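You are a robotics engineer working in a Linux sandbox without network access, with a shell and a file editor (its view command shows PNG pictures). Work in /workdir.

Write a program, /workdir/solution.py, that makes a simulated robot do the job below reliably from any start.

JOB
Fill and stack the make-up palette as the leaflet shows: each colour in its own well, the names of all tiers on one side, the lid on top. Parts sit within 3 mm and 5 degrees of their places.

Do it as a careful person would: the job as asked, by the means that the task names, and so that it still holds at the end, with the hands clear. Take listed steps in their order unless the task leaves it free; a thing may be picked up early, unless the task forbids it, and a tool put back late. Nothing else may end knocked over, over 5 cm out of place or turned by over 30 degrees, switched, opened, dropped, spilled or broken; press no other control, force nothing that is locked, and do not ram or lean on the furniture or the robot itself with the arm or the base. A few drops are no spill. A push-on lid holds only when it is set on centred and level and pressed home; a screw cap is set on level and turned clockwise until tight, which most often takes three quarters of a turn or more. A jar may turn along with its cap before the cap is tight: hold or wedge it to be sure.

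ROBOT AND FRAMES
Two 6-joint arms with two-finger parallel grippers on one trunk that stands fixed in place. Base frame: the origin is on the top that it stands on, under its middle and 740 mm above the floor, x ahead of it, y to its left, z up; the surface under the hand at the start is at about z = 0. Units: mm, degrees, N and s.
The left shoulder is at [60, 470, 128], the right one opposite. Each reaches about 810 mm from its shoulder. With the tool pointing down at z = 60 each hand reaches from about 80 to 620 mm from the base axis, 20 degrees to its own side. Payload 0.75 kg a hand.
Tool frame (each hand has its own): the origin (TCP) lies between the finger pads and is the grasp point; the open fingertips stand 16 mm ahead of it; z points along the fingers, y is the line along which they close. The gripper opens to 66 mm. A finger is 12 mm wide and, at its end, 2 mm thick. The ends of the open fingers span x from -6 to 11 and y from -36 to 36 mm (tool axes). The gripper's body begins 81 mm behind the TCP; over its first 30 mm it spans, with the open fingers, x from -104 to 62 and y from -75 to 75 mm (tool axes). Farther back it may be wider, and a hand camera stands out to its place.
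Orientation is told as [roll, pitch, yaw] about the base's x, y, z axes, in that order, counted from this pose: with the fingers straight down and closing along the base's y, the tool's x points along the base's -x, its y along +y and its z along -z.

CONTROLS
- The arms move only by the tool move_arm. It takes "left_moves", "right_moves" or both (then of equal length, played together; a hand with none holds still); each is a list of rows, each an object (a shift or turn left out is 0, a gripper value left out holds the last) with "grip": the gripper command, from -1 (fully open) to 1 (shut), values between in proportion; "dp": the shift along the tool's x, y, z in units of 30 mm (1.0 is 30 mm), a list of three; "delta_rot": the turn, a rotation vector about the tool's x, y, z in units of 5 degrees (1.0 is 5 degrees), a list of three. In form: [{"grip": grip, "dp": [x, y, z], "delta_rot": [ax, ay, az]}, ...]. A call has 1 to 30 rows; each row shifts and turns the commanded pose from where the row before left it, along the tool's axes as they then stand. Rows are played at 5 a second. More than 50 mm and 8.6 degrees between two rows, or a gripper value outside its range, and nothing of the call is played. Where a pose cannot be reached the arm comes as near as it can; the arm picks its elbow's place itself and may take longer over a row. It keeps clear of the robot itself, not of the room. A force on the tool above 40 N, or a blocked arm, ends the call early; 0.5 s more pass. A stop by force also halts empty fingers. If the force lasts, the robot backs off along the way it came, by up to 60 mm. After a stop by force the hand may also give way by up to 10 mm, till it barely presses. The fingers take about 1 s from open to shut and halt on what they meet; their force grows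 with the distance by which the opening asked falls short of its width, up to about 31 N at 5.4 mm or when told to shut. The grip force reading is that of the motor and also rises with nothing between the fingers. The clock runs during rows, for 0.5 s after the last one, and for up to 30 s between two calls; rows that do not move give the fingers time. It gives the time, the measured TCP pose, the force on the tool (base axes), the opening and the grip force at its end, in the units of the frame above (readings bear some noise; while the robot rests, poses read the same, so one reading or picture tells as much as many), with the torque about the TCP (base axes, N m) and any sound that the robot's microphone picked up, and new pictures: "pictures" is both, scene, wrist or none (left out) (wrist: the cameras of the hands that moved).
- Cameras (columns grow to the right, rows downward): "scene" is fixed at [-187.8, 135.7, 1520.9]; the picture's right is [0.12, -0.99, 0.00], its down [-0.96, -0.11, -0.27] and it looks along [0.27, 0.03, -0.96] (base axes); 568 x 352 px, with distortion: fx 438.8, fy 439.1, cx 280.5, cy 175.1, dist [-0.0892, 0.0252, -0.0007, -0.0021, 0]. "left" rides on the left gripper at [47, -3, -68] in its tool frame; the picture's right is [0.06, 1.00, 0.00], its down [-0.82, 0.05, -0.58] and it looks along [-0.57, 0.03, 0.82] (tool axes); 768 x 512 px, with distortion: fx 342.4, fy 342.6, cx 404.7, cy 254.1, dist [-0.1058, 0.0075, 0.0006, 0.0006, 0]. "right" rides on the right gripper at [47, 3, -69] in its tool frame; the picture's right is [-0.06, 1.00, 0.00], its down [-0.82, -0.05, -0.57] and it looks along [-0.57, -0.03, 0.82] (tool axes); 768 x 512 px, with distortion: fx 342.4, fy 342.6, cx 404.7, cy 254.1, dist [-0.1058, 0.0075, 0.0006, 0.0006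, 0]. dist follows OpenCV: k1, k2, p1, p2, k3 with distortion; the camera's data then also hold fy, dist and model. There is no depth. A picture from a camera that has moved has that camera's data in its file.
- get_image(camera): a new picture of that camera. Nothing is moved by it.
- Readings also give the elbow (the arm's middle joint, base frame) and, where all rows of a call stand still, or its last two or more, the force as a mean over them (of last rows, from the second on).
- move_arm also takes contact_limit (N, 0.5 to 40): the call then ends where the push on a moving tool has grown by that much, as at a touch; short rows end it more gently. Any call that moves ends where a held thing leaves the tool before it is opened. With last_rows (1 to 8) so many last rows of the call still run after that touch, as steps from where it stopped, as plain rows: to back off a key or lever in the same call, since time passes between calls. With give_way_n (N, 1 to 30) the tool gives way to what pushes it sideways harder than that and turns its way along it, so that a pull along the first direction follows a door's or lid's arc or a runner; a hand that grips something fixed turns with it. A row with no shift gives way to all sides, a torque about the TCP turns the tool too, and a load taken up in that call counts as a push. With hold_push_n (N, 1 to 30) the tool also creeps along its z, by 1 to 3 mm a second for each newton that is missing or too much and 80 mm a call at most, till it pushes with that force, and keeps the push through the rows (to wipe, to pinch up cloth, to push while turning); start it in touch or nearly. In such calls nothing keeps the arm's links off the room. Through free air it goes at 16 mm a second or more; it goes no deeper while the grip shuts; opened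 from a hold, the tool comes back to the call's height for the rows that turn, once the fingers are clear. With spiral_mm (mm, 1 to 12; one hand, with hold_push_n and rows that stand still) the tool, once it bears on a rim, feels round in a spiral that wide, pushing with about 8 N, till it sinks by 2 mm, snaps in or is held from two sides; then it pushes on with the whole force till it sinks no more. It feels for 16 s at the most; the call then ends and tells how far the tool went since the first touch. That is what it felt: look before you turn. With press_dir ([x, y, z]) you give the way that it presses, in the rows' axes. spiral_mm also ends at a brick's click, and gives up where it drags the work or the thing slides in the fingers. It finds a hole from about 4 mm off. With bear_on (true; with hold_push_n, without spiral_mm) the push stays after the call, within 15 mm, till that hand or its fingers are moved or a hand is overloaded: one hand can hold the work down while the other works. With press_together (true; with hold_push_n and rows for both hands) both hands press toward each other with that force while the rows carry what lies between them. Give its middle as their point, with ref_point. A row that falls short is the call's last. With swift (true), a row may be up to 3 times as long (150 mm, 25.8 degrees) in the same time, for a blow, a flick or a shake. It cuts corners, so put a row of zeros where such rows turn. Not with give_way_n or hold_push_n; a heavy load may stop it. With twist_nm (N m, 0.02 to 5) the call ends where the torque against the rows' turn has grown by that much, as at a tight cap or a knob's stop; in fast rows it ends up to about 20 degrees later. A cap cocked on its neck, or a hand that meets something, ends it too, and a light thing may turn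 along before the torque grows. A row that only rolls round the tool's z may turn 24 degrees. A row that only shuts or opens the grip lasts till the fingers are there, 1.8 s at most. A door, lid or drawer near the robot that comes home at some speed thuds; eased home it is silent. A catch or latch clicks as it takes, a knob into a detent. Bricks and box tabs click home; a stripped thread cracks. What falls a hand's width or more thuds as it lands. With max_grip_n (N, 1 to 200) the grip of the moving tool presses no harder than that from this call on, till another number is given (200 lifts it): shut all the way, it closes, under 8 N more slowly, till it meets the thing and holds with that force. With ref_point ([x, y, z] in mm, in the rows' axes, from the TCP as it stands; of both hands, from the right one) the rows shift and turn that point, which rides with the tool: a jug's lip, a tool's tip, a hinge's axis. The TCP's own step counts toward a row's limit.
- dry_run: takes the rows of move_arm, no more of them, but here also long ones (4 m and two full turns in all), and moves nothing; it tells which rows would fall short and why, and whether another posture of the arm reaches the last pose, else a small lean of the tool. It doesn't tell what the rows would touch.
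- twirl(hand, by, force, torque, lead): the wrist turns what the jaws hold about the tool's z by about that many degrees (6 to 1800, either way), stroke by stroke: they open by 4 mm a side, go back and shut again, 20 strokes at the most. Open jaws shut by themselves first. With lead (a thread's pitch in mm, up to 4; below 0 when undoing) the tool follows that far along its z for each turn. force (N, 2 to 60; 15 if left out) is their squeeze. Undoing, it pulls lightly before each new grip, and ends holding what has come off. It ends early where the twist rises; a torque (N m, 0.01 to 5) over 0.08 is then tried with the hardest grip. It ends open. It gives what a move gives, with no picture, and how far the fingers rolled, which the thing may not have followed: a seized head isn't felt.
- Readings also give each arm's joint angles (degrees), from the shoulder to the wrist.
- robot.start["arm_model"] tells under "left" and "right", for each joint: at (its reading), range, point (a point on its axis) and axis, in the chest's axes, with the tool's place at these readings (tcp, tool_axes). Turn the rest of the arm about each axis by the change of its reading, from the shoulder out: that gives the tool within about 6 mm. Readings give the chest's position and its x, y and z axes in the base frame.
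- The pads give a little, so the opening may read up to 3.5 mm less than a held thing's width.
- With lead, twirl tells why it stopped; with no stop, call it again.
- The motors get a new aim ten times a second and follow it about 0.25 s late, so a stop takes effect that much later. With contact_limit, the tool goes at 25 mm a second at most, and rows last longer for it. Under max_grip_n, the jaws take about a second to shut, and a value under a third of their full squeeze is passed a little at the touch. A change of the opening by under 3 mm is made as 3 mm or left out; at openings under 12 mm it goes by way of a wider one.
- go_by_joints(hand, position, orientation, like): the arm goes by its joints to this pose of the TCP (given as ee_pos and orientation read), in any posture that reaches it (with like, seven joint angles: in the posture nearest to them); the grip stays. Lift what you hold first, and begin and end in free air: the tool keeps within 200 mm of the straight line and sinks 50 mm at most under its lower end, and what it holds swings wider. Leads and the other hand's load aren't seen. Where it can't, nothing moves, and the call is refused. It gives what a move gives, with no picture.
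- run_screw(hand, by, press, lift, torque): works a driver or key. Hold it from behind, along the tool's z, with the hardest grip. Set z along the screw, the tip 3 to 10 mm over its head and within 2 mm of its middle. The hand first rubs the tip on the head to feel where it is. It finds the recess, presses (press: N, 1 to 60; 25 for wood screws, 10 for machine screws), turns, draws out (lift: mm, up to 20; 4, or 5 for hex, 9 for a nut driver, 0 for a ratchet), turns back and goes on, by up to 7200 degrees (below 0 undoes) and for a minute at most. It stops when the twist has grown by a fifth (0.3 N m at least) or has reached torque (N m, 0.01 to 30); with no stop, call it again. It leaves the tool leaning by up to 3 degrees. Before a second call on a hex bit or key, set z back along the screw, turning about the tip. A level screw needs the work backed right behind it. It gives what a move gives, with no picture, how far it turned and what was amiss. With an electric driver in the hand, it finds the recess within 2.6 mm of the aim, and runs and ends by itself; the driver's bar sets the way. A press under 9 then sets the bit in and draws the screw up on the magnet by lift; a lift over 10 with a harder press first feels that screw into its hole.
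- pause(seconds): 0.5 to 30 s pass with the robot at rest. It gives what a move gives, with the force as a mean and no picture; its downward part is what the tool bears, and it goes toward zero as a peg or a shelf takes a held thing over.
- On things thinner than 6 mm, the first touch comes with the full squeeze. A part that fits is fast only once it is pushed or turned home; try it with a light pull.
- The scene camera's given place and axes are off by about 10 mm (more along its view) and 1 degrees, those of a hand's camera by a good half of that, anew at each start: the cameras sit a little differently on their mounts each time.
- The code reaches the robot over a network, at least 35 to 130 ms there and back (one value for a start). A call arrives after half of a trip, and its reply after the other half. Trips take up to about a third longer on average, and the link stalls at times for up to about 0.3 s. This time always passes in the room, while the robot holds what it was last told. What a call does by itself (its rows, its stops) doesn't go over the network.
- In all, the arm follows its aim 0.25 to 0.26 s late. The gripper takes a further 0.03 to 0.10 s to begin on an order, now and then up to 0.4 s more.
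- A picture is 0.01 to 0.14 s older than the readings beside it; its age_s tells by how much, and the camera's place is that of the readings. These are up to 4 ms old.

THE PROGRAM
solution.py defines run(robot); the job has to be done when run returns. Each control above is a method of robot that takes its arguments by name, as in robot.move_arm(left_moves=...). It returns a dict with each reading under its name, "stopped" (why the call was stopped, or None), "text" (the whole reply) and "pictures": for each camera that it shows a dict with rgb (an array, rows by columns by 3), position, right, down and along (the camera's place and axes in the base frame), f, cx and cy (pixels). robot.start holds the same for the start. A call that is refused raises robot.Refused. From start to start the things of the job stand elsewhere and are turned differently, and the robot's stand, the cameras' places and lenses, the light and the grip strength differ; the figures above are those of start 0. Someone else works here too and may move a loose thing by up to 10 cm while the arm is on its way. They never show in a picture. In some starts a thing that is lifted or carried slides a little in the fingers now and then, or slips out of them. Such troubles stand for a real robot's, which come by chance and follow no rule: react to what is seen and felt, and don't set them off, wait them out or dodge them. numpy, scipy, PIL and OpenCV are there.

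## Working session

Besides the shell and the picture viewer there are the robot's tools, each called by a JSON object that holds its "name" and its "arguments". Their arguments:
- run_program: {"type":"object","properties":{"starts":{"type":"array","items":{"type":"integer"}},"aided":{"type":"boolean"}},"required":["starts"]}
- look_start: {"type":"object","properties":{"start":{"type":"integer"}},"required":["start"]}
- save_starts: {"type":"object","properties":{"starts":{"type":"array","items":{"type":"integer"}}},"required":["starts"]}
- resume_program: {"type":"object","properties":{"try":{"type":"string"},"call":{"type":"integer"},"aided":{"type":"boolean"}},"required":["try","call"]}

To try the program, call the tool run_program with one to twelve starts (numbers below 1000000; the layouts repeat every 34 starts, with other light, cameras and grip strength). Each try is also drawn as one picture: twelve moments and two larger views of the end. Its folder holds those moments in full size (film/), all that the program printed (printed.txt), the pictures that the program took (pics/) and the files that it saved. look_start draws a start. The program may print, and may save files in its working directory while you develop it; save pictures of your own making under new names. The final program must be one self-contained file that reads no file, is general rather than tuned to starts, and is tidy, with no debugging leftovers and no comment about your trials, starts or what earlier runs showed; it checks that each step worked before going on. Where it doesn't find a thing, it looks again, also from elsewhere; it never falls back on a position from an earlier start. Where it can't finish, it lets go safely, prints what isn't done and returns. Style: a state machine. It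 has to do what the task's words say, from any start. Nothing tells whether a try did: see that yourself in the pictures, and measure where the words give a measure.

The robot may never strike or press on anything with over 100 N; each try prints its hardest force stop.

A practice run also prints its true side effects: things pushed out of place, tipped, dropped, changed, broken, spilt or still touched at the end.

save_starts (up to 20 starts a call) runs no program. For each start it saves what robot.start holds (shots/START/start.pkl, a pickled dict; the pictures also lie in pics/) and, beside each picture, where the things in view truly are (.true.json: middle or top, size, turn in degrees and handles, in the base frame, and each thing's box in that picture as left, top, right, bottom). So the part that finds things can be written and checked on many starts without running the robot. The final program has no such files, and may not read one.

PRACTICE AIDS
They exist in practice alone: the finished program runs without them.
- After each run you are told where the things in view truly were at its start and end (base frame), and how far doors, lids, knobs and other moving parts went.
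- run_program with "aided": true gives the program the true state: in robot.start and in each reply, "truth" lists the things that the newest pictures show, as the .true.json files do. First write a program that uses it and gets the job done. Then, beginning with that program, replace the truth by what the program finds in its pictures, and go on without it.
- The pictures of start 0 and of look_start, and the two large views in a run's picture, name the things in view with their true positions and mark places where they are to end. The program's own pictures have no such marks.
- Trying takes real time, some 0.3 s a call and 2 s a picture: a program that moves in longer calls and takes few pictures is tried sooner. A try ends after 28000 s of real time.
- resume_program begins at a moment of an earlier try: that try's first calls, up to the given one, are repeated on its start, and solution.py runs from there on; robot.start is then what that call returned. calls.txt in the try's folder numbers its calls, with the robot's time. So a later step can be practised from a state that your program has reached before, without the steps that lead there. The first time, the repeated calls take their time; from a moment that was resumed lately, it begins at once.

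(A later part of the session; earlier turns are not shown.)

View /workdir/v/l0.png

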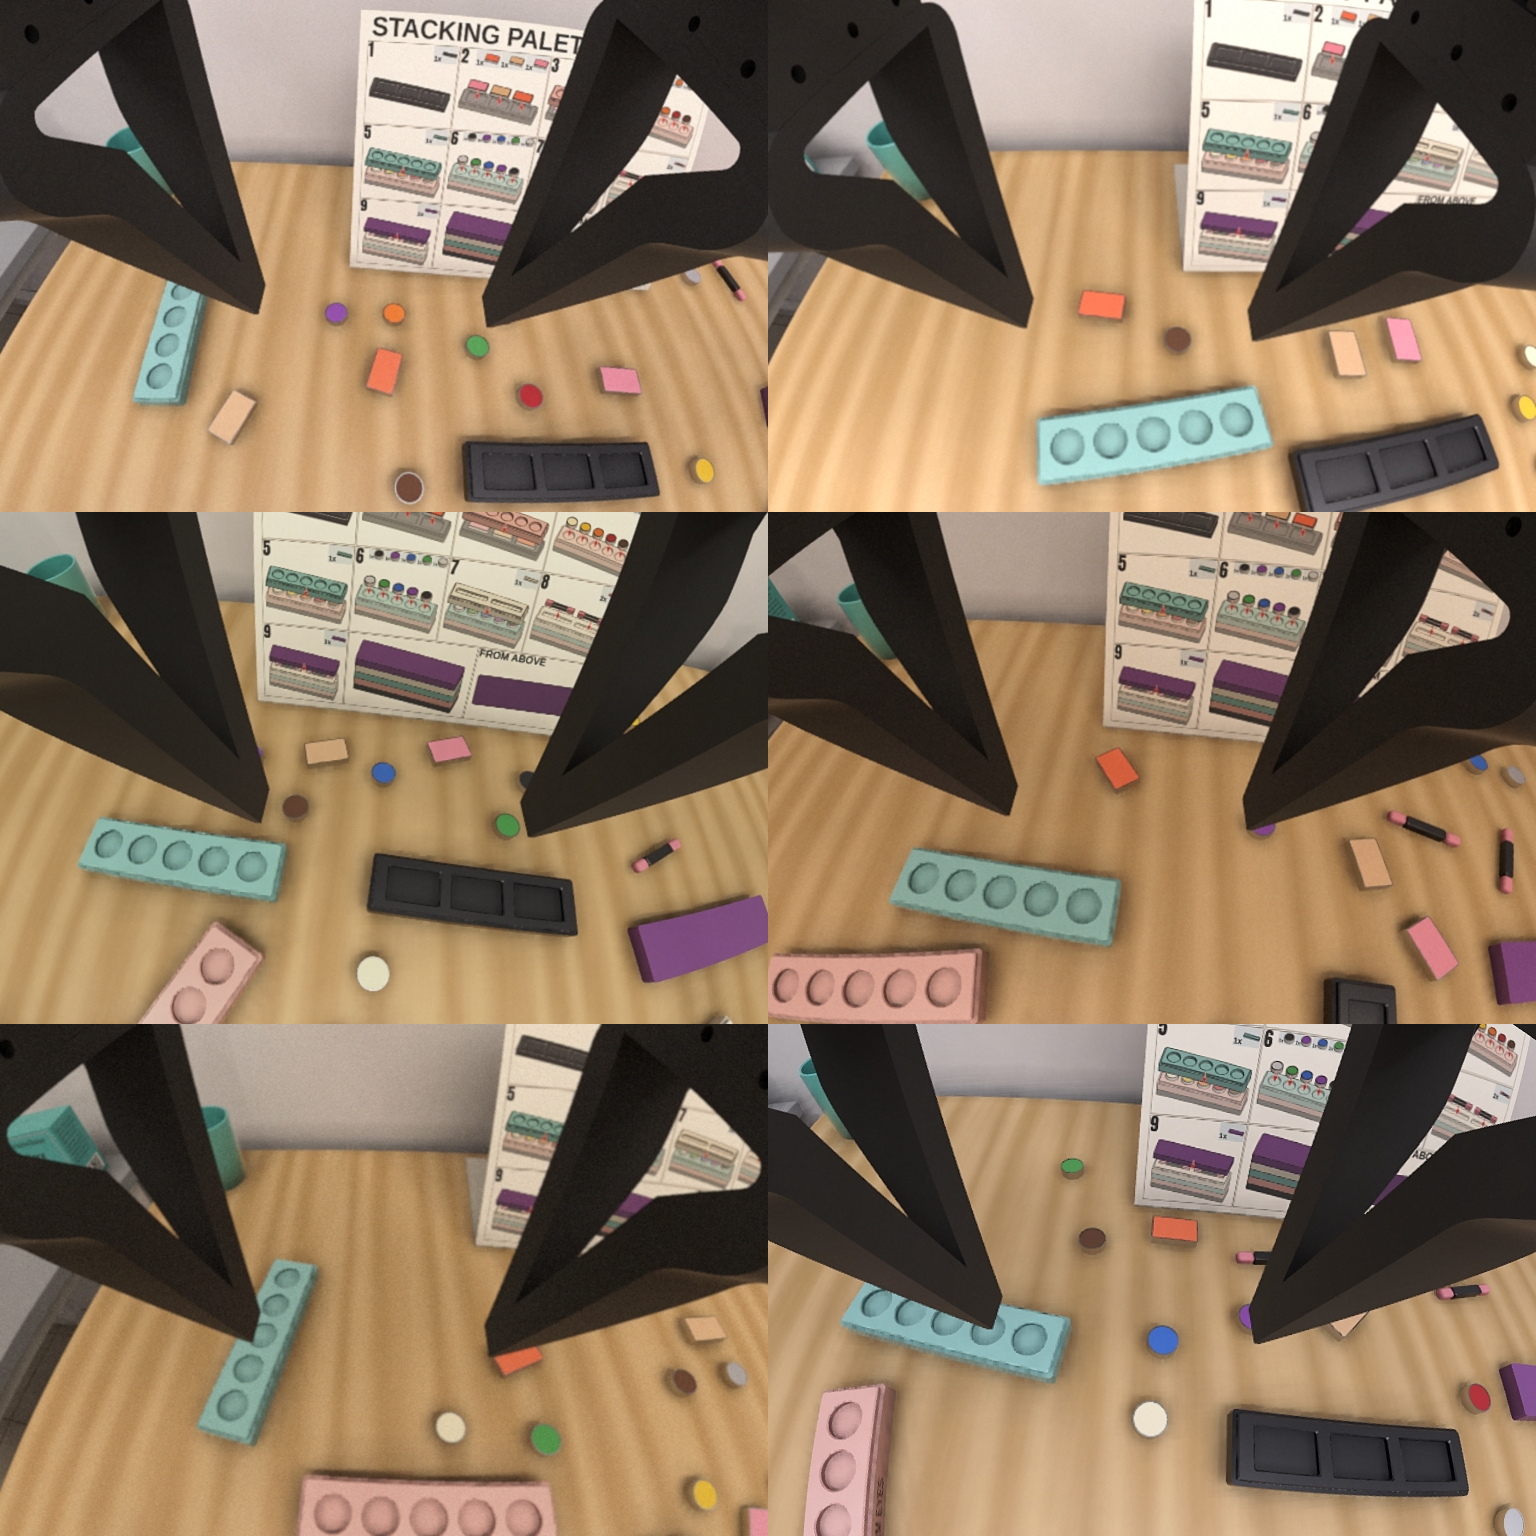

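```bash
cd /workdir; cat > common.py <<'EOF'
import numpy as np, pickle, json, cv2
from scipy.spatial.transform import Rotation as Rot
R0=np.diag([-1.,1,-1])
def Rof(o): return Rot.from_euler('xyz',o,degrees=True).as_matrix()@R0
def load(i): return pickle.load(open(f'/workdir/shots/{i}/start.pkl','rb'))
def truth(i):
    th={}
    for c in ['scene','left','right']:
        for t in json.load(open(f'/workdir/shots/{i}/pics/000_{c}.true.json'))['things']: th[t['name']]=t
    return th
np.set_printoptions(precision=3,suppress=True,linewidth=200)
EOF
python3 -c "
from common import *
for i in range(34):
    d=load(i)
    for h in ['left','right']:
        R=Rof(d[h+'_orientation']);p=np.array(d[h+'_ee_pos']);c=d['pictures'][h]
        print(i,h,R.T@(c['position']-p),R.T@c['right'],R.T@c['along'],c['f'],c['cx'],c['cy'],c['dist'])
" | head -40
```

```text
0 left [ 45.669  -3.066 -67.094] [ 0.06   0.998 -0.002] [-0.574  0.036  0.818] 342.4 404.7 254.1 [-0.106  0.007  0.001  0.001  0.   ]
0 right [ 47.581   3.239 -68.821] [-0.059  0.998 -0.001] [-0.574 -0.033  0.818] 342.4 404.7 254.1 [-0.106  0.007  0.001  0.001  0.   ]
1 left [ 48.467  -2.167 -66.771] [ 0.059  0.998 -0.001] [-0.573  0.035  0.819] 342.4 404.7 254.1 [-0.106  0.007  0.001  0.001  0.   ]
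1 right [ 46.229   2.4   -68.924] [-0.06   0.998 -0.001] [-0.573 -0.033  0.818] 342.4 404.7 254.1 [-0.106  0.007  0.001  0.001  0.   ]
2 left [ 46.182  -1.795 -67.018] [0.06  0.998 0.001] [-0.574  0.034  0.818] 342.4 404.7 254.1 [-0.106  0.007  0.001  0.001  0.   ]
2 right [ 46.773   2.41  -67.599] [-0.058  0.998  0.001] [-0.573 -0.034  0.819] 342.4 404.7 254.1 [-0.106  0.007  0.001  0.001  0.   ]
3 left [ 47.267  -1.513 -67.184] [ 0.058  0.998 -0.001] [-0.573  0.034  0.819] 342.4 404.7 254.1 [-0.106  0.007  0.001  0.001  0.   ]
3 right [ 47.118   2.282 -69.006] [-0.061  0.998 -0.001] [-0.574 -0.034  0.818] 342.4 404.7 254.1 [-0.106  0.007  0.001  0.001  0.   ]
4 left [ 47.142  -4.449 -66.67 ] [ 0.059  0.998 -0.001] [-0.574  0.034  0.818] 342.4 404.7 254.1 [-0.106  0.007  0.001  0.001  0.   ]
4 right [ 46.735   3.56  -68.808] [-0.061  0.998  0.   ] [-0.575 -0.035  0.818] 342.4 404.7 254.1 [-0.106  0.007  0.001  0.001  0.   ]
5 left [ 47.058  -4.499 -66.715] [ 0.059  0.998 -0.   ] [-0.574  0.034  0.818] 342.4 404.7 254.1 [-0.106  0.007  0.001  0.001  0.   ]
5 right [ 46.9     3.301 -68.625] [-0.058  0.998 -0.   ] [-0.574 -0.033  0.818] 342.4 404.7 254.1 [-0.106  0.007  0.001  0.001  0.   ]
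6 left [ 46.861  -3.961 -67.128] [0.059 0.998 0.001] [-0.573  0.033  0.819] 342.4 404.7 254.1 [-0.106  0.007  0.001  0.001  0.   ]
6 right [ 46.996   3.321 -68.811] [-0.062  0.998  0.   ] [-0.573 -0.035  0.819] 342.4 404.7 254.1 [-0.106  0.007  0.001  0.001  0.   ]
7 left [ 47.183  -1.96  -67.22 ] [ 0.059  0.998 -0.001] [-0.575  0.035  0.818] 342.4 404.7 254.1 [-0.106  0.007  0.001  0.001  0.   ]
7 right [ 47.06    2.301 -68.677] [-0.06   0.998 -0.001] [-0.575 -0.034  0.818] 342.4 404.7 254.1 [-0.106  0.007  0.001  0.001  0.   ]
8 left [ 46.786  -4.016 -66.932] [ 0.059  0.998 -0.   ] [-0.574  0.034  0.818] 342.4 404.7 254.1 [-0.106  0.007  0.001  0.001  0.   ]
8 right [ 47.074   3.641 -68.823] [-0.06   0.998 -0.002] [-0.573 -0.033  0.819] 342.4 404.7 254.1 [-0.106  0.007  0.001  0.001  0.   ]
9 left [ 46.583  -1.347 -66.901] [ 0.062  0.998 -0.   ] [-0.573  0.036  0.819] 342.4 404.7 254.1 [-0.106  0.007  0.001  0.001  0.   ]
9 right [ 47.616   2.144 -68.809] [-0.059  0.998 -0.   ] [-0.574 -0.034  0.818] 342.4 404.7 254.1 [-0.106  0.007  0.001  0.001  0.   ]
10 left [ 48.048  -2.278 -67.377] [0.059 0.998 0.001] [-0.573  0.033  0.819] 342.4 404.7 254.1 [-0.106  0.007  0.001  0.001  0.   ]
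10 right [ 46.575   2.481 -68.701] [-0.061  0.998  0.001] [-0.573 -0.036  0.819] 342.4 404.7 254.1 [-0.106  0.007  0.001  0.001  0.   ]
11 left [ 47.453  -3.813 -67.288] [0.06  0.998 0.003] [-0.573  0.032  0.819] 342.4 404.7 254.1 [-0.106  0.007  0.001  0.001  0.   ]
11 right [ 46.774   3.44  -68.822] [-0.059  0.998  0.002] [-0.574 -0.036  0.818] 342.4 404.7 254.1 [-0.106  0.007  0.001  0.001  0.   ]
12 left [ 46.287  -2.314 -67.121] [ 0.06   0.998 -0.002] [-0.575  0.036  0.817] 342.4 404.7 254.1 [-0.106  0.007  0.001  0.001  0.   ]
12 right [ 47.359   2.644 -68.497] [-0.06   0.998 -0.002] [-0.575 -0.033  0.818] 342.4 404.7 254.1 [-0.106  0.007  0.001  0.001  0.   ]
13 left [ 48.085  -3.367 -66.795] [ 0.06   0.998 -0.   ] [-0.575  0.035  0.817] 342.4 404.7 254.1 [-0.106  0.007  0.001  0.001  0.   ]
13 right [ 46.293   2.839 -68.904] [-0.06   0.998 -0.   ] [-0.576 -0.034  0.817] 342.4 404.7 254.1 [-0.106  0.007  0.001  0.001  0.   ]
14 left [ 45.693  -2.466 -66.56 ] [0.059 0.998 0.001] [-0.577  0.034  0.816] 342.4 404.7 254.1 [-0.106  0.007  0.001  0.001  0.   ]
14 right [ 47.762   2.838 -69.067] [-0.06   0.998  0.001] [-0.576 -0.035  0.816] 342.4 404.7 254.1 [-0.106  0.007  0.001  0.001  0.   ]
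15 left [ 48.479  -2.9   -66.907] [ 0.059  0.998 -0.001] [-0.573  0.035  0.819] 342.4 404.7 254.1 [-0.106  0.007  0.001  0.001  0.   ]
15 right [ 45.976   2.758 -68.913] [-0.061  0.998 -0.   ] [-0.573 -0.035  0.818] 342.4 404.7 254.1 [-0.106  0.007  0.001  0.001  0.   ]
16 left [ 47.182  -1.198 -66.804] [ 0.059  0.998 -0.001] [-0.575  0.035  0.817] 342.4 404.7 254.1 [-0.106  0.007  0.001  0.001  0.   ]
16 right [ 46.782   2.079 -68.901] [-0.059  0.998 -0.001] [-0.574 -0.033  0.818] 342.4 404.7 254.1 [-0.106  0.007  0.001  0.001  0.   ]
17 left [ 46.079  -1.831 -66.611] [0.059 0.998 0.001] [-0.575  0.033  0.817] 342.4 404.7 254.1 [-0.106  0.007  0.001  0.001  0.   ]
17 right [ 47.683   2.378 -68.997] [-0.061  0.998 -0.   ] [-0.575 -0.035  0.817] 342.4 404.7 254.1 [-0.106  0.007  0.001  0.001  0.   ]
18 left [ 47.869  -3.583 -67.074] [ 0.06   0.998 -0.   ] [-0.573  0.034  0.819] 342.4 404.7 254.1 [-0.106  0.007  0.001  0.001  0.   ]
18 right [ 46.64    3.24  -68.756] [-0.06   0.998  0.001] [-0.574 -0.036  0.818] 342.4 404.7 254.1 [-0.106  0.007  0.001  0.001  0.   ]
19 left [ 46.844  -1.344 -66.977] [0.059 0.998 0.001] [-0.573  0.033  0.819] 342.4 404.7 254.1 [-0.106  0.007  0.001  0.001  0.   ]
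19 right [ 47.079   2.34  -69.082] [-0.06   0.998  0.001] [-0.573 -0.036  0.819] 342.4 404.7 254.1 [-0.106  0.007  0.001  0.001  0.   ]Exception ignored on flushing sys.stdout:
BrokenPipeError: [Errno 32] Broken pipe
```

```bash
cd /workdir; python3 -c "
from common import *
ims=[]
for i in range(34):
    im=cv2.imread(f'shots/{i}/pics/000_scene.png')
    c=load(i)['pictures']['scene']
    # rectify onto a tilted plane
    Y,S=np.meshgrid(np.linspace(450,-300,375),np.linspace(400,-50,225))
    P=np.stack([560+S*0.5,Y,S*0.866],-1).reshape(-1,3)
    Rm=np.array([c['right'],c['down'],c['along']])
    K=np.array([[c['f'],0,c['cx']],[0,c['fy'],c['cy']],[0,0,1]])
    uv,_=cv2.projectPoints((P-c['position'])@Rm.T,np.zeros(3),np.zeros(3),K,c['dist'])
    uv=uv.reshape(225,375,2).astype(np.float32)
    ims.append(cv2.remap(im,uv[...,0],uv[...,1],cv2.INTER_CUBIC))
ims.append(ims[0]*0)
cv2.imwrite('v/leaf.png',np.vstack([np.hstack(ims[j:j+5]) for j in range(0,35,5)]))
"
```

```text
(no output)
```

View /workdir/v/leaf.png

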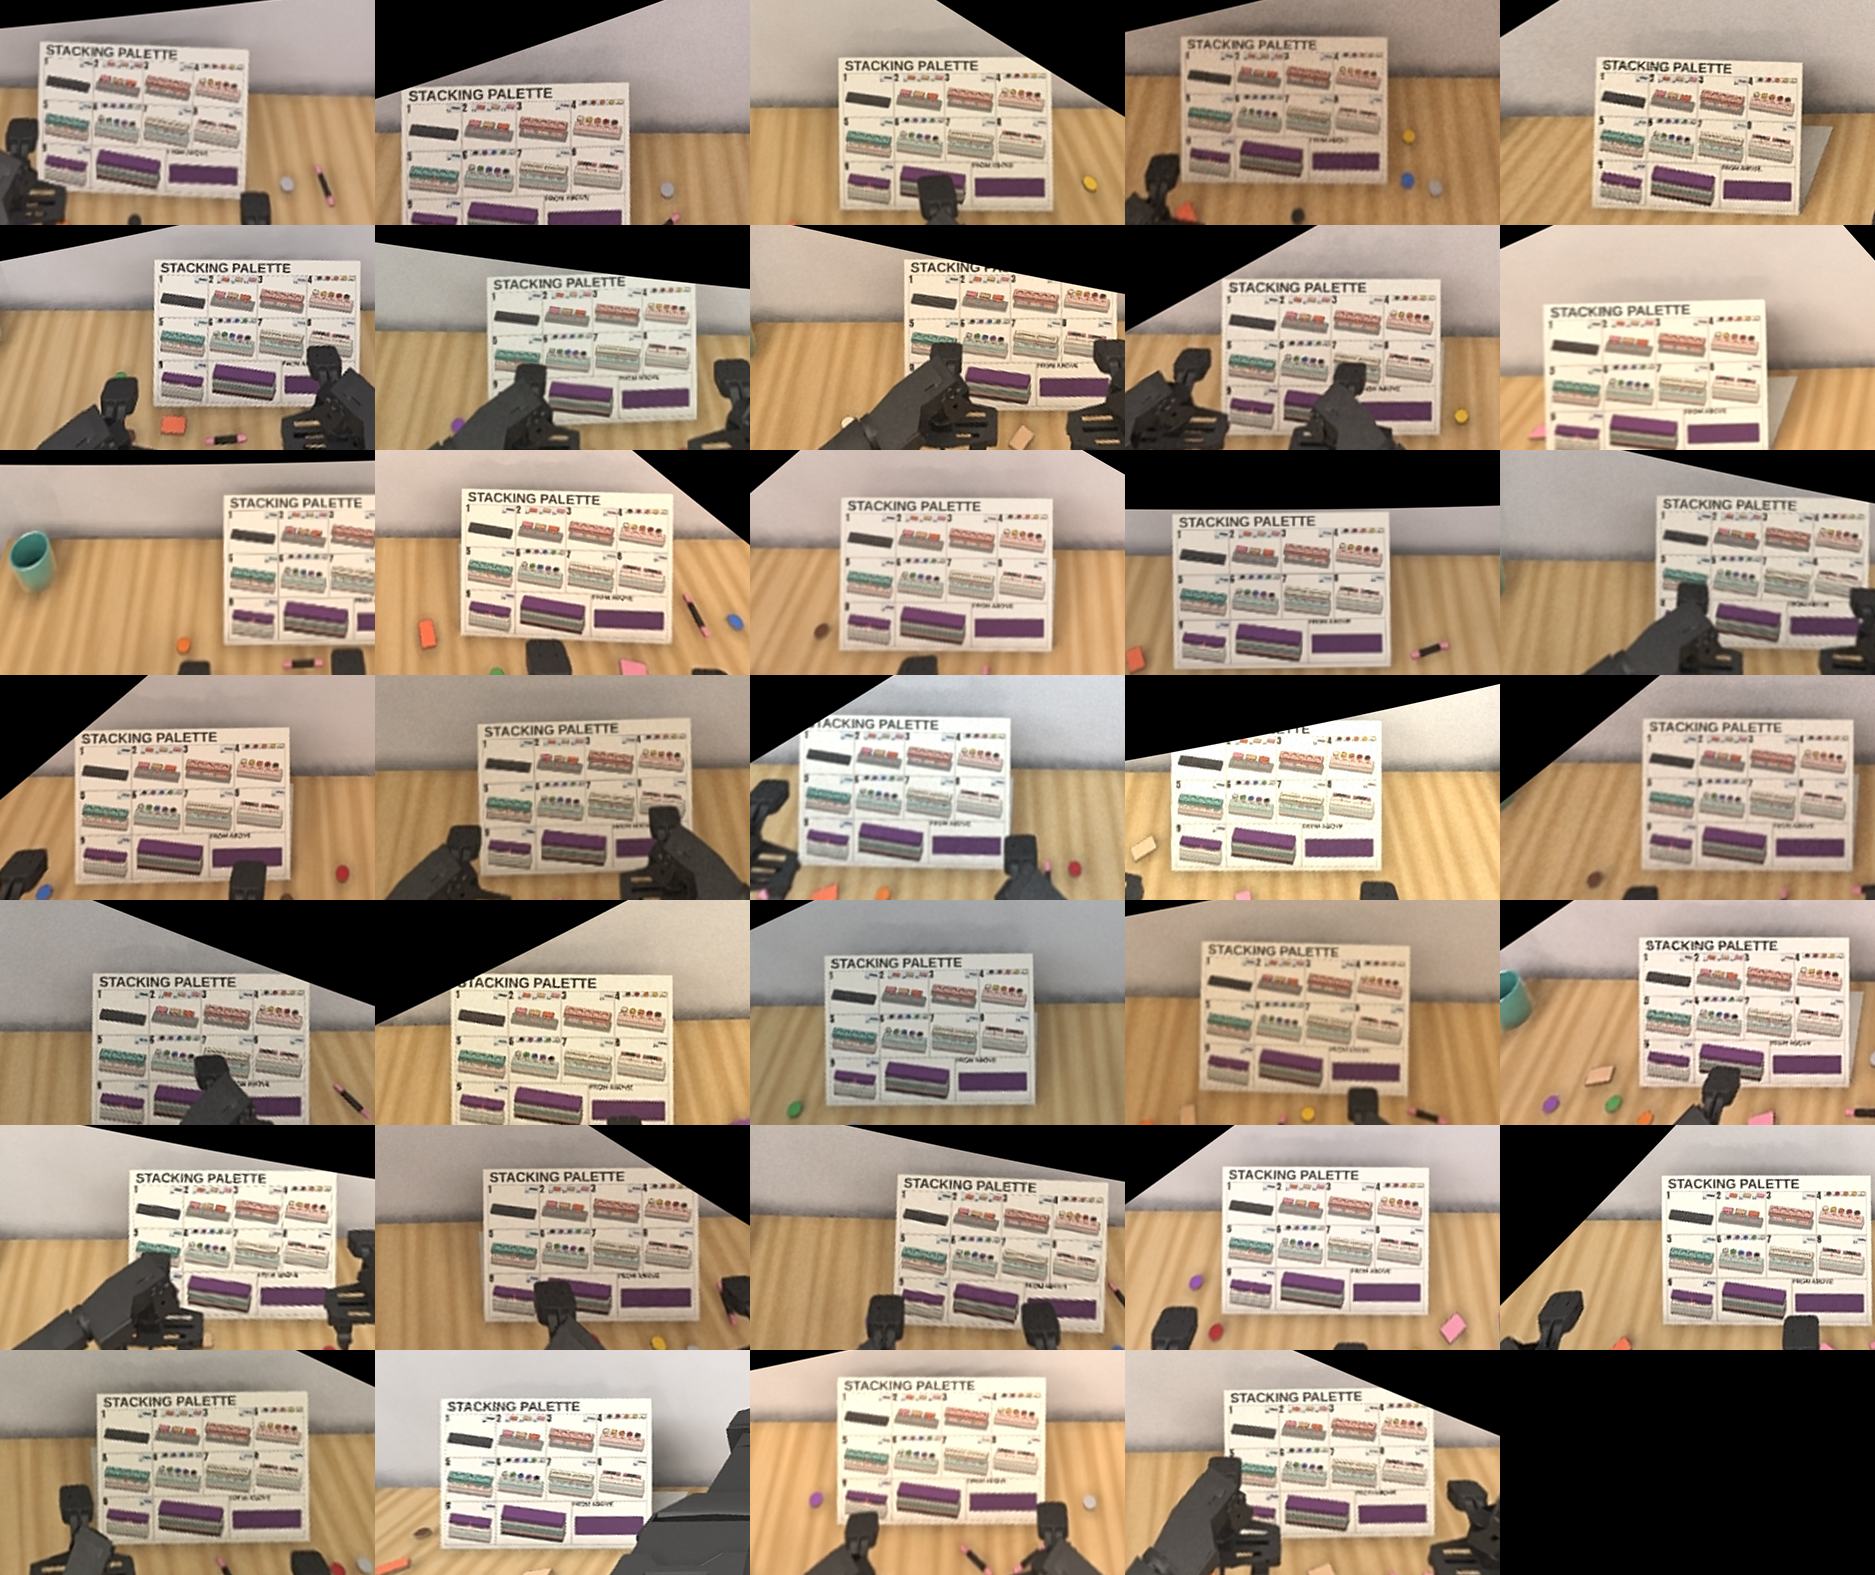

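```bash
cd /workdir; python3 -c "
from common import *
out=[]
for h in ['left','right']:
    acc=np.zeros((512,768))
    for i in range(34):
        im=cv2.imread(f'shots/{i}/pics/000_{h}.png')
        acc+=(im.max(2)<70)
    out.append((acc/34*255).astype(np.uint8))
cv2.imwrite('v/fing.png',np.vstack([np.hstack(out),np.hstack([cv2.imread(f'shots/{i}/pics/000_left.png',0) for i in (0,2)])]))
"
```

```text
(no output)
```

View /workdir/v/fing.png

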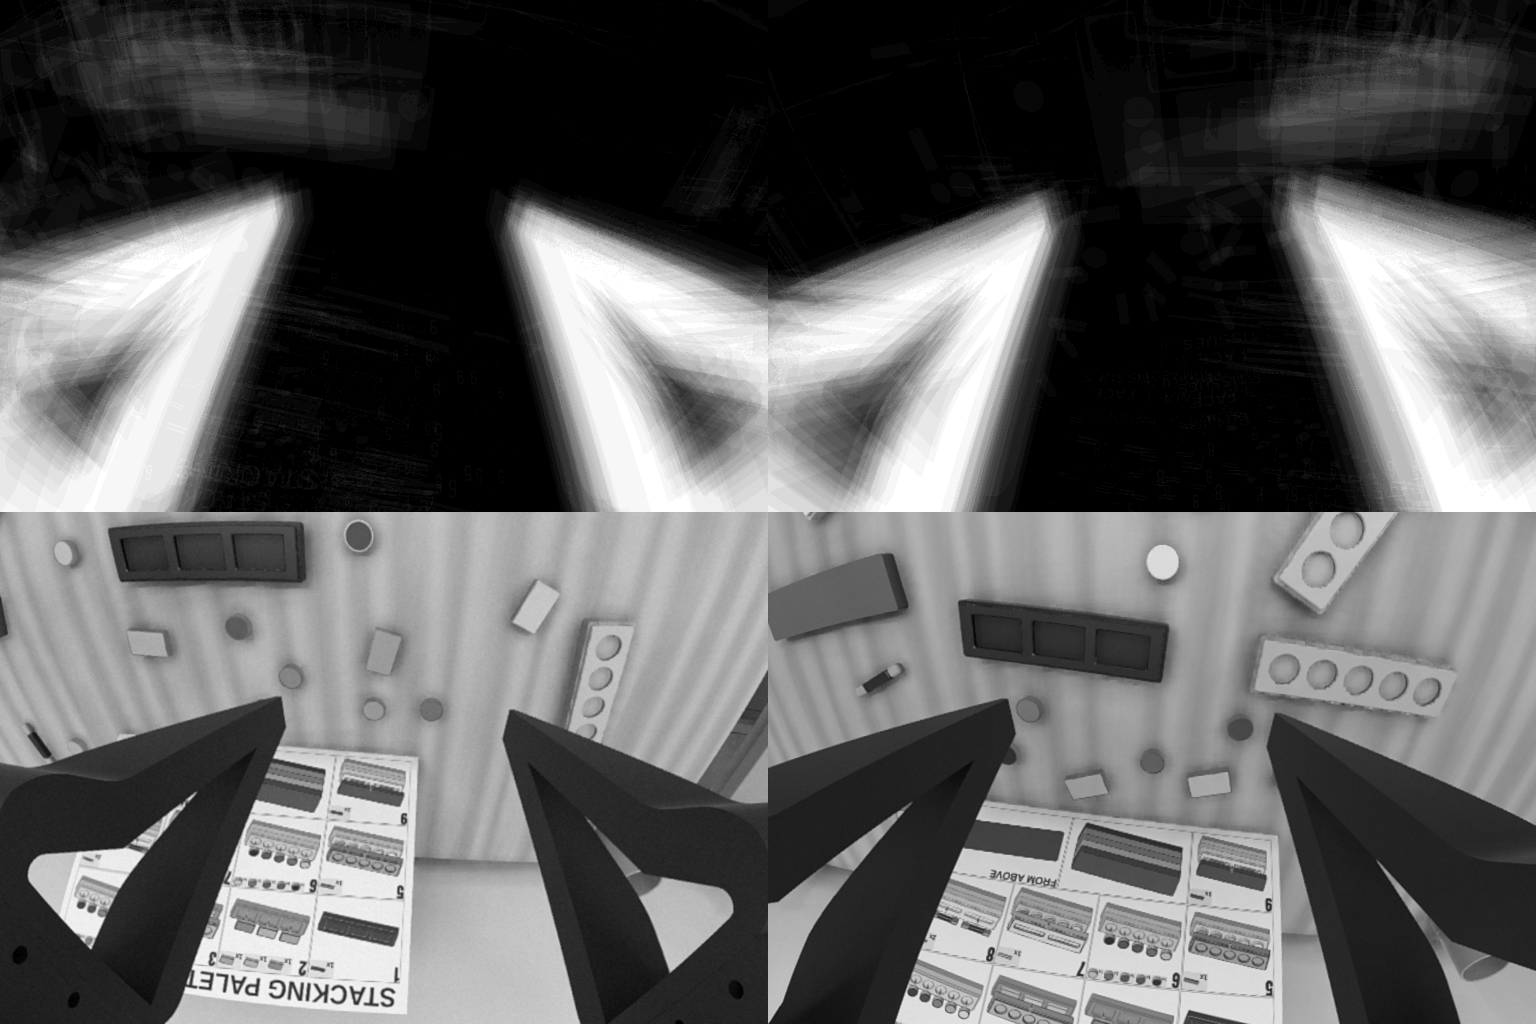

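```bash
cd /workdir; mkdir -p exp; cat > exp/lib.py <<'EOF'
import numpy as np, cv2, pickle, time, os
from scipy.spatial.transform import Rotation as Rot
np.set_printoptions(precision=2,suppress=True,linewidth=200)
R0=np.diag([-1.,1,-1])
def Rof(o): return Rot.from_euler('xyz',o,degrees=True).as_matrix()@R0
def eul(R): return Rot.from_matrix(R@R0.T).as_euler('xyz',degrees=True)
class Arm:
    def __init__(s,robot,h,log):
        s.robot,s.h,s.log=robot,h,log; s.read(robot.start); s.cp,s.cR=s.p.copy(),s.R.copy()
    def read(s,r):
        s.r=r; s.p=np.array(r[s.h+'_ee_pos']); s.R=Rof(r[s.h+'_orientation'])
    def rows(s,p,R,step=40,rs=8):
        rv=Rot.from_matrix(s.cR.T@R).as_rotvec(degrees=True)
        n=int(max(1,np.ceil(np.linalg.norm(p-s.cp)/step),np.ceil(np.linalg.norm(rv)/rs)))
        d=(p-s.cp)/n; out=[]
        for i in range(n):
            out.append({'dp':list(s.cR.T@d/30),'delta_rot':list(rv/n/5)})
            s.cR=s.cR@Rot.from_rotvec(rv/n,degrees=True).as_matrix()
        s.cp=np.array(p,float)
        return out
    def call(s,rows,tag='',**k):
        while len(rows)>30:
            s.robot.move_arm(**{s.h+'_moves':rows[:30]}); rows=rows[30:]
        r=s.robot.move_arm(**{s.h+'_moves':rows},**k); s.read(r)
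        s.log.append(dict(r,hand=s.h,cp=s.cp.copy(),cR=s.cR.copy(),tag=tag))
        print(len(s.log)-1,tag,s.h,'t',r['time_s'],'cmd',s.cp,eul(s.cR),'err',s.p-s.cp,Rot.from_matrix(s.R@s.cR.T).as_rotvec(degrees=True),'F',r[s.h+'_contact_force'],'w',r[s.h+'_width'],r[s.h+'_grasp_force'],r['stopped'])
        return r
    def go(s,p,o,step=40,wait=0,tag='',**k):
        R=Rof(o) if np.ndim(o)==1 else o
        return s.call(s.rows(np.array(p,float),R,step)+[{}]*wait,tag,**k)
    def grip(s,g,**k): return s.call([{'grip':g}],'grip',**k)
EOF
cat exp/lib.py > solution.py; cat >> solution.py <<'EOF'
def run(robot):
    log=[dict(robot.start,tag='start')]
    print(os.getcwd(),[t['name'] for t in robot.start['truth']] if isinstance(robot.start['truth'],list) else robot.start['truth'])
    L,Rr=Arm(robot,'left',log),Arm(robot,'right',log)
    Rr.go([300,-300,250],[0,0,0],pictures='wrist')
    L.go([400,250,200],[0,-15,0],pictures='wrist',wait=2)
    print(log[-1]['text'])
    L.go([470,230,200],[0,-20,0],pictures='wrist',wait=2)
    L.go([470,120,200],[0,-20,0],pictures='wrist',wait=2)
    L.go([470,180,150],[0,-20,0],pictures='wrist',wait=2)
    L.go([290,150,120],[0,0,0],pictures='wrist',wait=2)
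    L.go([300,150,70],[0,0,0],pictures='wrist',wait=2)
    L.go([240,150,50],[0,0,0],pictures='wrist',wait=2)
    L.go([150,263,120],[0,0,0],pictures='wrist',wait=2)
    L.go([87,263,70],[0,0,0],pictures='wrist',wait=2)
    L.go([87,263,120],[0,0,-90],pictures='wrist',wait=2)
    L.go([200,263,70],[0,0,-180],pictures='wrist',wait=2)
    L.go([250,350,200],[0,0,-90],wait=2)
    L.go([300,350,200],[0,0,0],pictures='both',wait=2)
    pickle.dump(log,open('log.pkl','wb'))
EOF
```

```text
(no output)
```

{"name": "run_program", "arguments": {"starts": [0], "aided": true}}

```text
start 0: the program ran to its end; ended at 31 s after 14 calls; force stops 0; side effects: none; picture: runs/004_start0/film.png
truly, at the start (base frame, mm): palette base middle [325.0, 150.0, 11.0], turned -90.0 degrees; pink blush pan middle [421.0, 58.0, 5.0], turned -94.0 degrees; beige blush pan middle [358.0, 487.0, 5.0], turned -21.0 degrees; orange blush pan middle [421.0, 332.0, 5.0], turned -13.0 degrees; pink palette tier middle [87.0, 263.0, 11.0], turned 86.0 degrees; cream eyeshadow pan middle [238.0, 232.0, 6.0], turned -121.0 degrees; yellow eyeshadow pan middle [318.0, -20.0, 6.0], turned 106.0 degrees; orange eyeshadow pan middle [492.0, 323.0, 6.0], turned 14.0 degrees; red eyeshadow pan middle [401.0, 172.0, 6.0], turned 44.0 degrees; brown eyeshadow pan middle [308.0, 304.0, 6.0], turned -12.0 degrees; teal palette tier middle [459.0, 585.0, 11.0], turned -172.0 degrees; silver eyeshadow pan middle [580.0, -124.0, 6.0], turned 35.0 degrees; green eyeshadow pan middle [456.0, 225.0, 6.0], turned -2.0 degrees; blue eyeshadow pan middle [180.0, 194.0, 6.0], turned -141.0 degrees; purple eyeshadow pan middle [487.0, 394.0, 6.0], turned 154.0 degrees; black eyeshadow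 pan middle [504.0, 183.0, 6.0], turned -21.0 degrees
truly, at the end (base frame, mm): palette base middle [325.0, 150.0, 11.0], turned -90.0 degrees; pink blush pan middle [421.0, 58.0, 5.0], turned -94.0 degrees; beige blush pan middle [358.0, 487.0, 5.0], turned -21.0 degrees; orange blush pan middle [421.0, 332.0, 5.0], turned -13.0 degrees; pink palette tier middle [87.0, 263.0, 11.0], turned 86.0 degrees; cream eyeshadow pan middle [238.0, 232.0, 6.0], turned -121.0 degrees; yellow eyeshadow pan middle [318.0, -20.0, 6.0], turned 106.0 degrees; orange eyeshadow pan middle [492.0, 323.0, 6.0], turned 14.0 degrees; red eyeshadow pan middle [401.0, 172.0, 6.0], turned 44.0 degrees; brown eyeshadow pan middle [308.0, 304.0, 6.0], turned -12.0 degrees; teal palette tier middle [459.0, 585.0, 11.0], turned -172.0 degrees; silver eyeshadow pan middle [580.0, -124.0, 6.0], turned 35.0 degrees; green eyeshadow pan middle [456.0, 225.0, 6.0], turned -2.0 degrees; blue eyeshadow pan middle [180.0, 194.0, 6.0], turned -141.0 degrees; purple eyeshadow pan middle [487.0, 394.0, 6.0], turned 154.0 degrees; black eyeshadow pan middle [504.0, 183.0, 6.0], turned -21.0 degrees
8] [ 0.3  0.2 -0.1] F [5.5, 3.4, 2.4] w 66.0 0.0 None
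2  left t 4.0 cmd [400. 250. 200.] [  0. -15.  -0.] err [ 2.  -0.1  6.4] [-0.29 -0.5   0.22] F [-0.1, 0.8, 2.3] w 66.0 0.0 None
time_s: 4.0
left_ee_pos: [402.0, 249.9, 206.4]
left_orientation: [-0.3, -15.5, 0.3]
left_contact_force: [-0.1, 0.8, 2.3]
left_mean force: [0.35, 0.03, 2.63]
left_wrist_torque: [0.04, 0.18, -0.01]
left_width: 66.0
left_grasp_force: 0.0
left_joint angles: [37.3, 0.9, 0.0, 94.5, -9.6, 72.3, 39.4]
left_elbow: [111.1, 431.0, 426.9]
right_ee_pos: [301.0, -300.8, 248.2]
right_orientation: [0.3, 0.3, -0.2]
right_contact_force: [3.7, 2.4, 1.5]
right_mean force: [4.04, 3.73, 1.68]
right_wrist_torque: [0.04, -0.13, -0.05]
right_width: 66.0
right_grasp_force: 0.0
right_joint angles: [34.8, -12.1, 0.0, 99.4, 0.4, 92.9, 34.9]
right_elbow: [56.0, -473.1, 434.0]
left joints allow a turn about the tool's z of: [210.0, -130.0]
chest position: [0.1, -0.0, 128.1]
chest axes: [[1.0, 0.0, 0.0], [0.0, 1.0, 0.0], [0.0, 0.0, 1.0]]
3  left t 5.4 cmd [470. 230. 200.] [ -0. -20.   0.] err [-1.9  0.2  1.3] [-0.09  0.3   0.17] F [-5.3, 3.8, -1.8] w 66.0 0.0 None
4  left t 7.1 cmd [470. 120. 200.] [ -0. -20.   0.] err [-0.6  2.3  0.3] [ 0.  -0.   0.1] F [-6.5, 7.7, -4.4] w 66.0 0.0 None
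5  left t 8.5 cmd [470. 180. 150.] [ -0. -20.   0.] err [  0.   -0.9 -16. ] [1.32 1.3  0.16] F [7.8, -6.6, 0.5] w 66.0 0.1 None
6  left t 10.5 cmd [290. 150. 120.] [ 0.  0. -0.] err [ 2.9 -0.4 -9.4] [1.2 0.3 0.2] F [4.0, -5.4, -1.2] w 66.0 0.1 None
7  left t 11.9 cmd [300. 150.  70.] [-0.  0.  0.] err [-0.1 -1.5  4.2] [-0.2 -0.6  0.1] F [-0.4, 1.0, 0.7] w 66.0 0.0 None
8  left t 13.3 cmd [240. 150.  50.] [0. 0. 0.] err [ 2.3  1.7 -6.6] [1.6  0.5  0.19] F [3.1, -5.9, -0.8] w 66.0 0.1 None
9  left t 15.4 cmd [150. 263. 120.] [0. 0. 0.] err [ 3.8 -0.5 -4. ] [ 0.7 -0.2  0.2] F [2.3, -4.4, -1.1] w 66.0 0.0 None
10  left t 17.0 cmd [ 87. 263.  70.] [0. 0. 0.] err [ 2.4 -0.5  1.9] [-0.3 -0.6  0.2] F [0.1, 0.0, 3.8] w 66.0 0.1 None
11  left t 20.4 cmd [ 87. 263. 120.] [  0.   0. -90.] err [ 1.3  3.6 -5.7] [ 1.3  -0.8   0.39] F [0.1, -2.0, -3.9] w 66.0 0.1 None
12  left t 24.0 cmd [200. 263.  70.] [  0.   0. 180.] err [-1.8  2.7  0.9] [ 0.2 -0.5  0.1] F [-3.6, 3.9, 0.0] w 66.0 0.0 None
13  left t 27.4 cmd [250. 350. 200.] [  0.   0. -90.] err [-0.3  1.1 -5.7] [ 0.5  0.5 -0.3] F [1.0, -2.0, -2.4] w 66.0 0.1 None
14  left t 30.8 cmd [300. 350. 200.] [ 0.  0. -0.] err [-3.8  1.4 -0.2] [ 0.2 -0.1 -0.5] F [-4.5, 2.2, -2.3] w 66.0 0.1 None
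```

```bash
cd /workdir; ls runs/004_start0 runs/004_start0/*/; head -c 1500 runs/004_start0/printed.txt; cat runs/004_start0/calls.txt | cut -c1-200 | head -5; python3 -c "
from common import *
L=pickle.load(open('runs/004_start0/log.pkl','rb'))
ims=[cv2.resize(cv2.rotate(L[i]['pictures']['left']['rgb'][...,::-1],cv2.ROTATE_180),None,fx=1.2,fy=1.2,interpolation=cv2.INTER_CUBIC) for i in (2,3,4,5)]
cv2.imwrite('v/a.png',np.vstack([np.hstack(ims[:2]),np.hstack(ims[2:])]))
ims=[cv2.rotate(L[i]['pictures']['left']['rgb'][...,::-1],cv2.ROTATE_180) for i in (6,7,8,9,10,12)]
cv2.imwrite('v/b.png',np.vstack([np.hstack(ims[j:j+2]) for j in (0,2,4)]))
for l in L[1:]:
  print(len(l.get('truth',[])), [t['name'] for t in l.get('truth',[])][-4:])
"
```

```text
runs/004_start0:
calls.txt
film
film.png
log.pkl
pics
printed.txt
solution.py

runs/004_start0/film/:
00_0s.png
01_5s.png
02_5s.png
03_11s.png
04_11s.png
05_17s.png
06_17s.png
07_24s.png
08_24s.png
09_31s.png
10_31s.png
11_31s.png

runs/004_start0/pics/:
000_left.json
000_left.png
000_right.json
000_right.png
000_scene.json
000_scene.png
001_right.json
001_right.png
002_left.json
002_left.png
003_left.json
003_left.png
005_left.json
005_left.png
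006_left.json
006_left.png
007_left.json
007_left.png
009_left.json
009_left.png
010_left.json
010_left.png
011_left.json
011_left.png
012_left.json
012_left.png
014_left.json
014_left.png
015_left.json
015_left.png
018_left.json
018_left.png
018_scene.json
018_scene.png
/workdir/runs/004_start0 ['palette base', 'pink blush pan', 'beige blush pan', 'orange blush pan', 'pink palette tier', 'cream eyeshadow pan', 'yellow eyeshadow pan', 'orange eyeshadow pan', 'red eyeshadow pan', 'brown eyeshadow pan', 'teal palette tier', 'silver eyeshadow pan', 'green eyeshadow pan', 'blue eyeshadow pan', 'purple eyeshadow pan', 'black eyeshadow pan']
1  right t 2.2 cmd [ 300. -300.  250.] [ 0.  0. -0.] err [ 1.8  1.1 -0.8] [ 0.3  0.2 -0.1] F [5.5, 3.4, 2.4] w 66.0 0.0 None
2  left t 4.0 cmd [400. 250. 200.] [  0. -15.  -0.] err [ 2.  -0.1  6.4] [-0.29 -0.5   0.22] F [-0.1, 0.8, 2.3] w 66.0 0.0 None
time_s: 4.0
left_ee_pos: [402.0, 249.9, 206.4]
left_orientation: [-0.3, -15.5, 0.3]
left_contact_force: [-0.1, 0.8, 2.3]
left_mean force: [0.35, 0.03, 2.63]
left_wrist_torque: [0.04, 0.18, -0.01]
left_width: 66.0
left_grasp_force: 0.0
left_joint angles: [37.3, 0.9, 0.0, 94.5, -9.6, 72.3, 39.4]
left_elbow: [111.1, 431.0, 426.9]
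right_ee_pos: [301.0, -300.8, 248.2]
right_orientation: [0.3, 0.3, -0.2]
right_contact_force: [3.7, 2.4, 1.5]
right_mean force: [4.04, 3.73, 1.68]
right_wrist_torque: [0.04, -0.13, -0.05]
right_width: 66.0
right_grasp_force: 0.0
right_joint angles: [34.8, -12.1, 0.0, 99.4, 0.4, 92.9, 34.9]
right_elbow: [56.0, -473.1, 434.0]
left joints allow a turn about the tool's z of: [210.0, -130.0]
chest position: [0.1, -0.0, 128.1]
chest axes: [[1.0, 0.0, 0.0], [0.0, 1.0, 0.0], [0.0, 0.0, 1.0]]
3  left t 5.4 cmd [470. 230. 200.] [ -0. -20.   0.] err [1 2.2 s move_arm
2 4.0 s move_arm
3 5.4 s move_arm
4 7.1 s move_arm
5 8.5 s move_arm
16 ['green eyeshadow pan', 'blue eyeshadow pan', 'purple eyeshadow pan', 'black eyeshadow pan']
16 ['green eyeshadow pan', 'blue eyeshadow pan', 'purple eyeshadow pan', 'black eyeshadow pan']
16 ['green eyeshadow pan', 'blue eyeshadow pan', 'purple eyeshadow pan', 'black eyeshadow pan']
16 ['green eyeshadow pan', 'blue eyeshadow pan', 'purple eyeshadow pan', 'black eyeshadow pan']
16 ['green eyeshadow pan', 'blue eyeshadow pan', 'purple eyeshadow pan', 'black eyeshadow pan']
16 ['green eyeshadow pan', 'blue eyeshadow pan', 'purple eyeshadow pan', 'black eyeshadow pan']
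16 ['green eyeshadow pan', 'blue eyeshadow pan', 'purple eyeshadow pan', 'black eyeshadow pan']
16 ['green eyeshadow pan', 'blue eyeshadow pan', 'purple eyeshadow pan', 'black eyeshadow pan']
16 ['green eyeshadow pan', 'blue eyeshadow pan', 'purple eyeshadow pan', 'black eyeshadow pan']
16 ['green eyeshadow pan', 'blue eyeshadow pan', 'purple eyeshadow pan', 'black eyeshadow pan']
16 ['green eyeshadow pan', 'blue eyeshadow pan', 'purple eyeshadow pan', 'black eyeshadow pan']
16 ['green eyeshadow pan', 'blue eyeshadow pan', 'purple eyeshadow pan', 'black eyeshadow pan']
16 ['green eyeshadow pan', 'blue eyeshadow pan', 'purple eyeshadow pan', 'black eyeshadow pan']
16 ['green eyeshadow pan', 'blue eyeshadow pan', 'purple eyeshadow pan', 'black eyeshadow pan']
```

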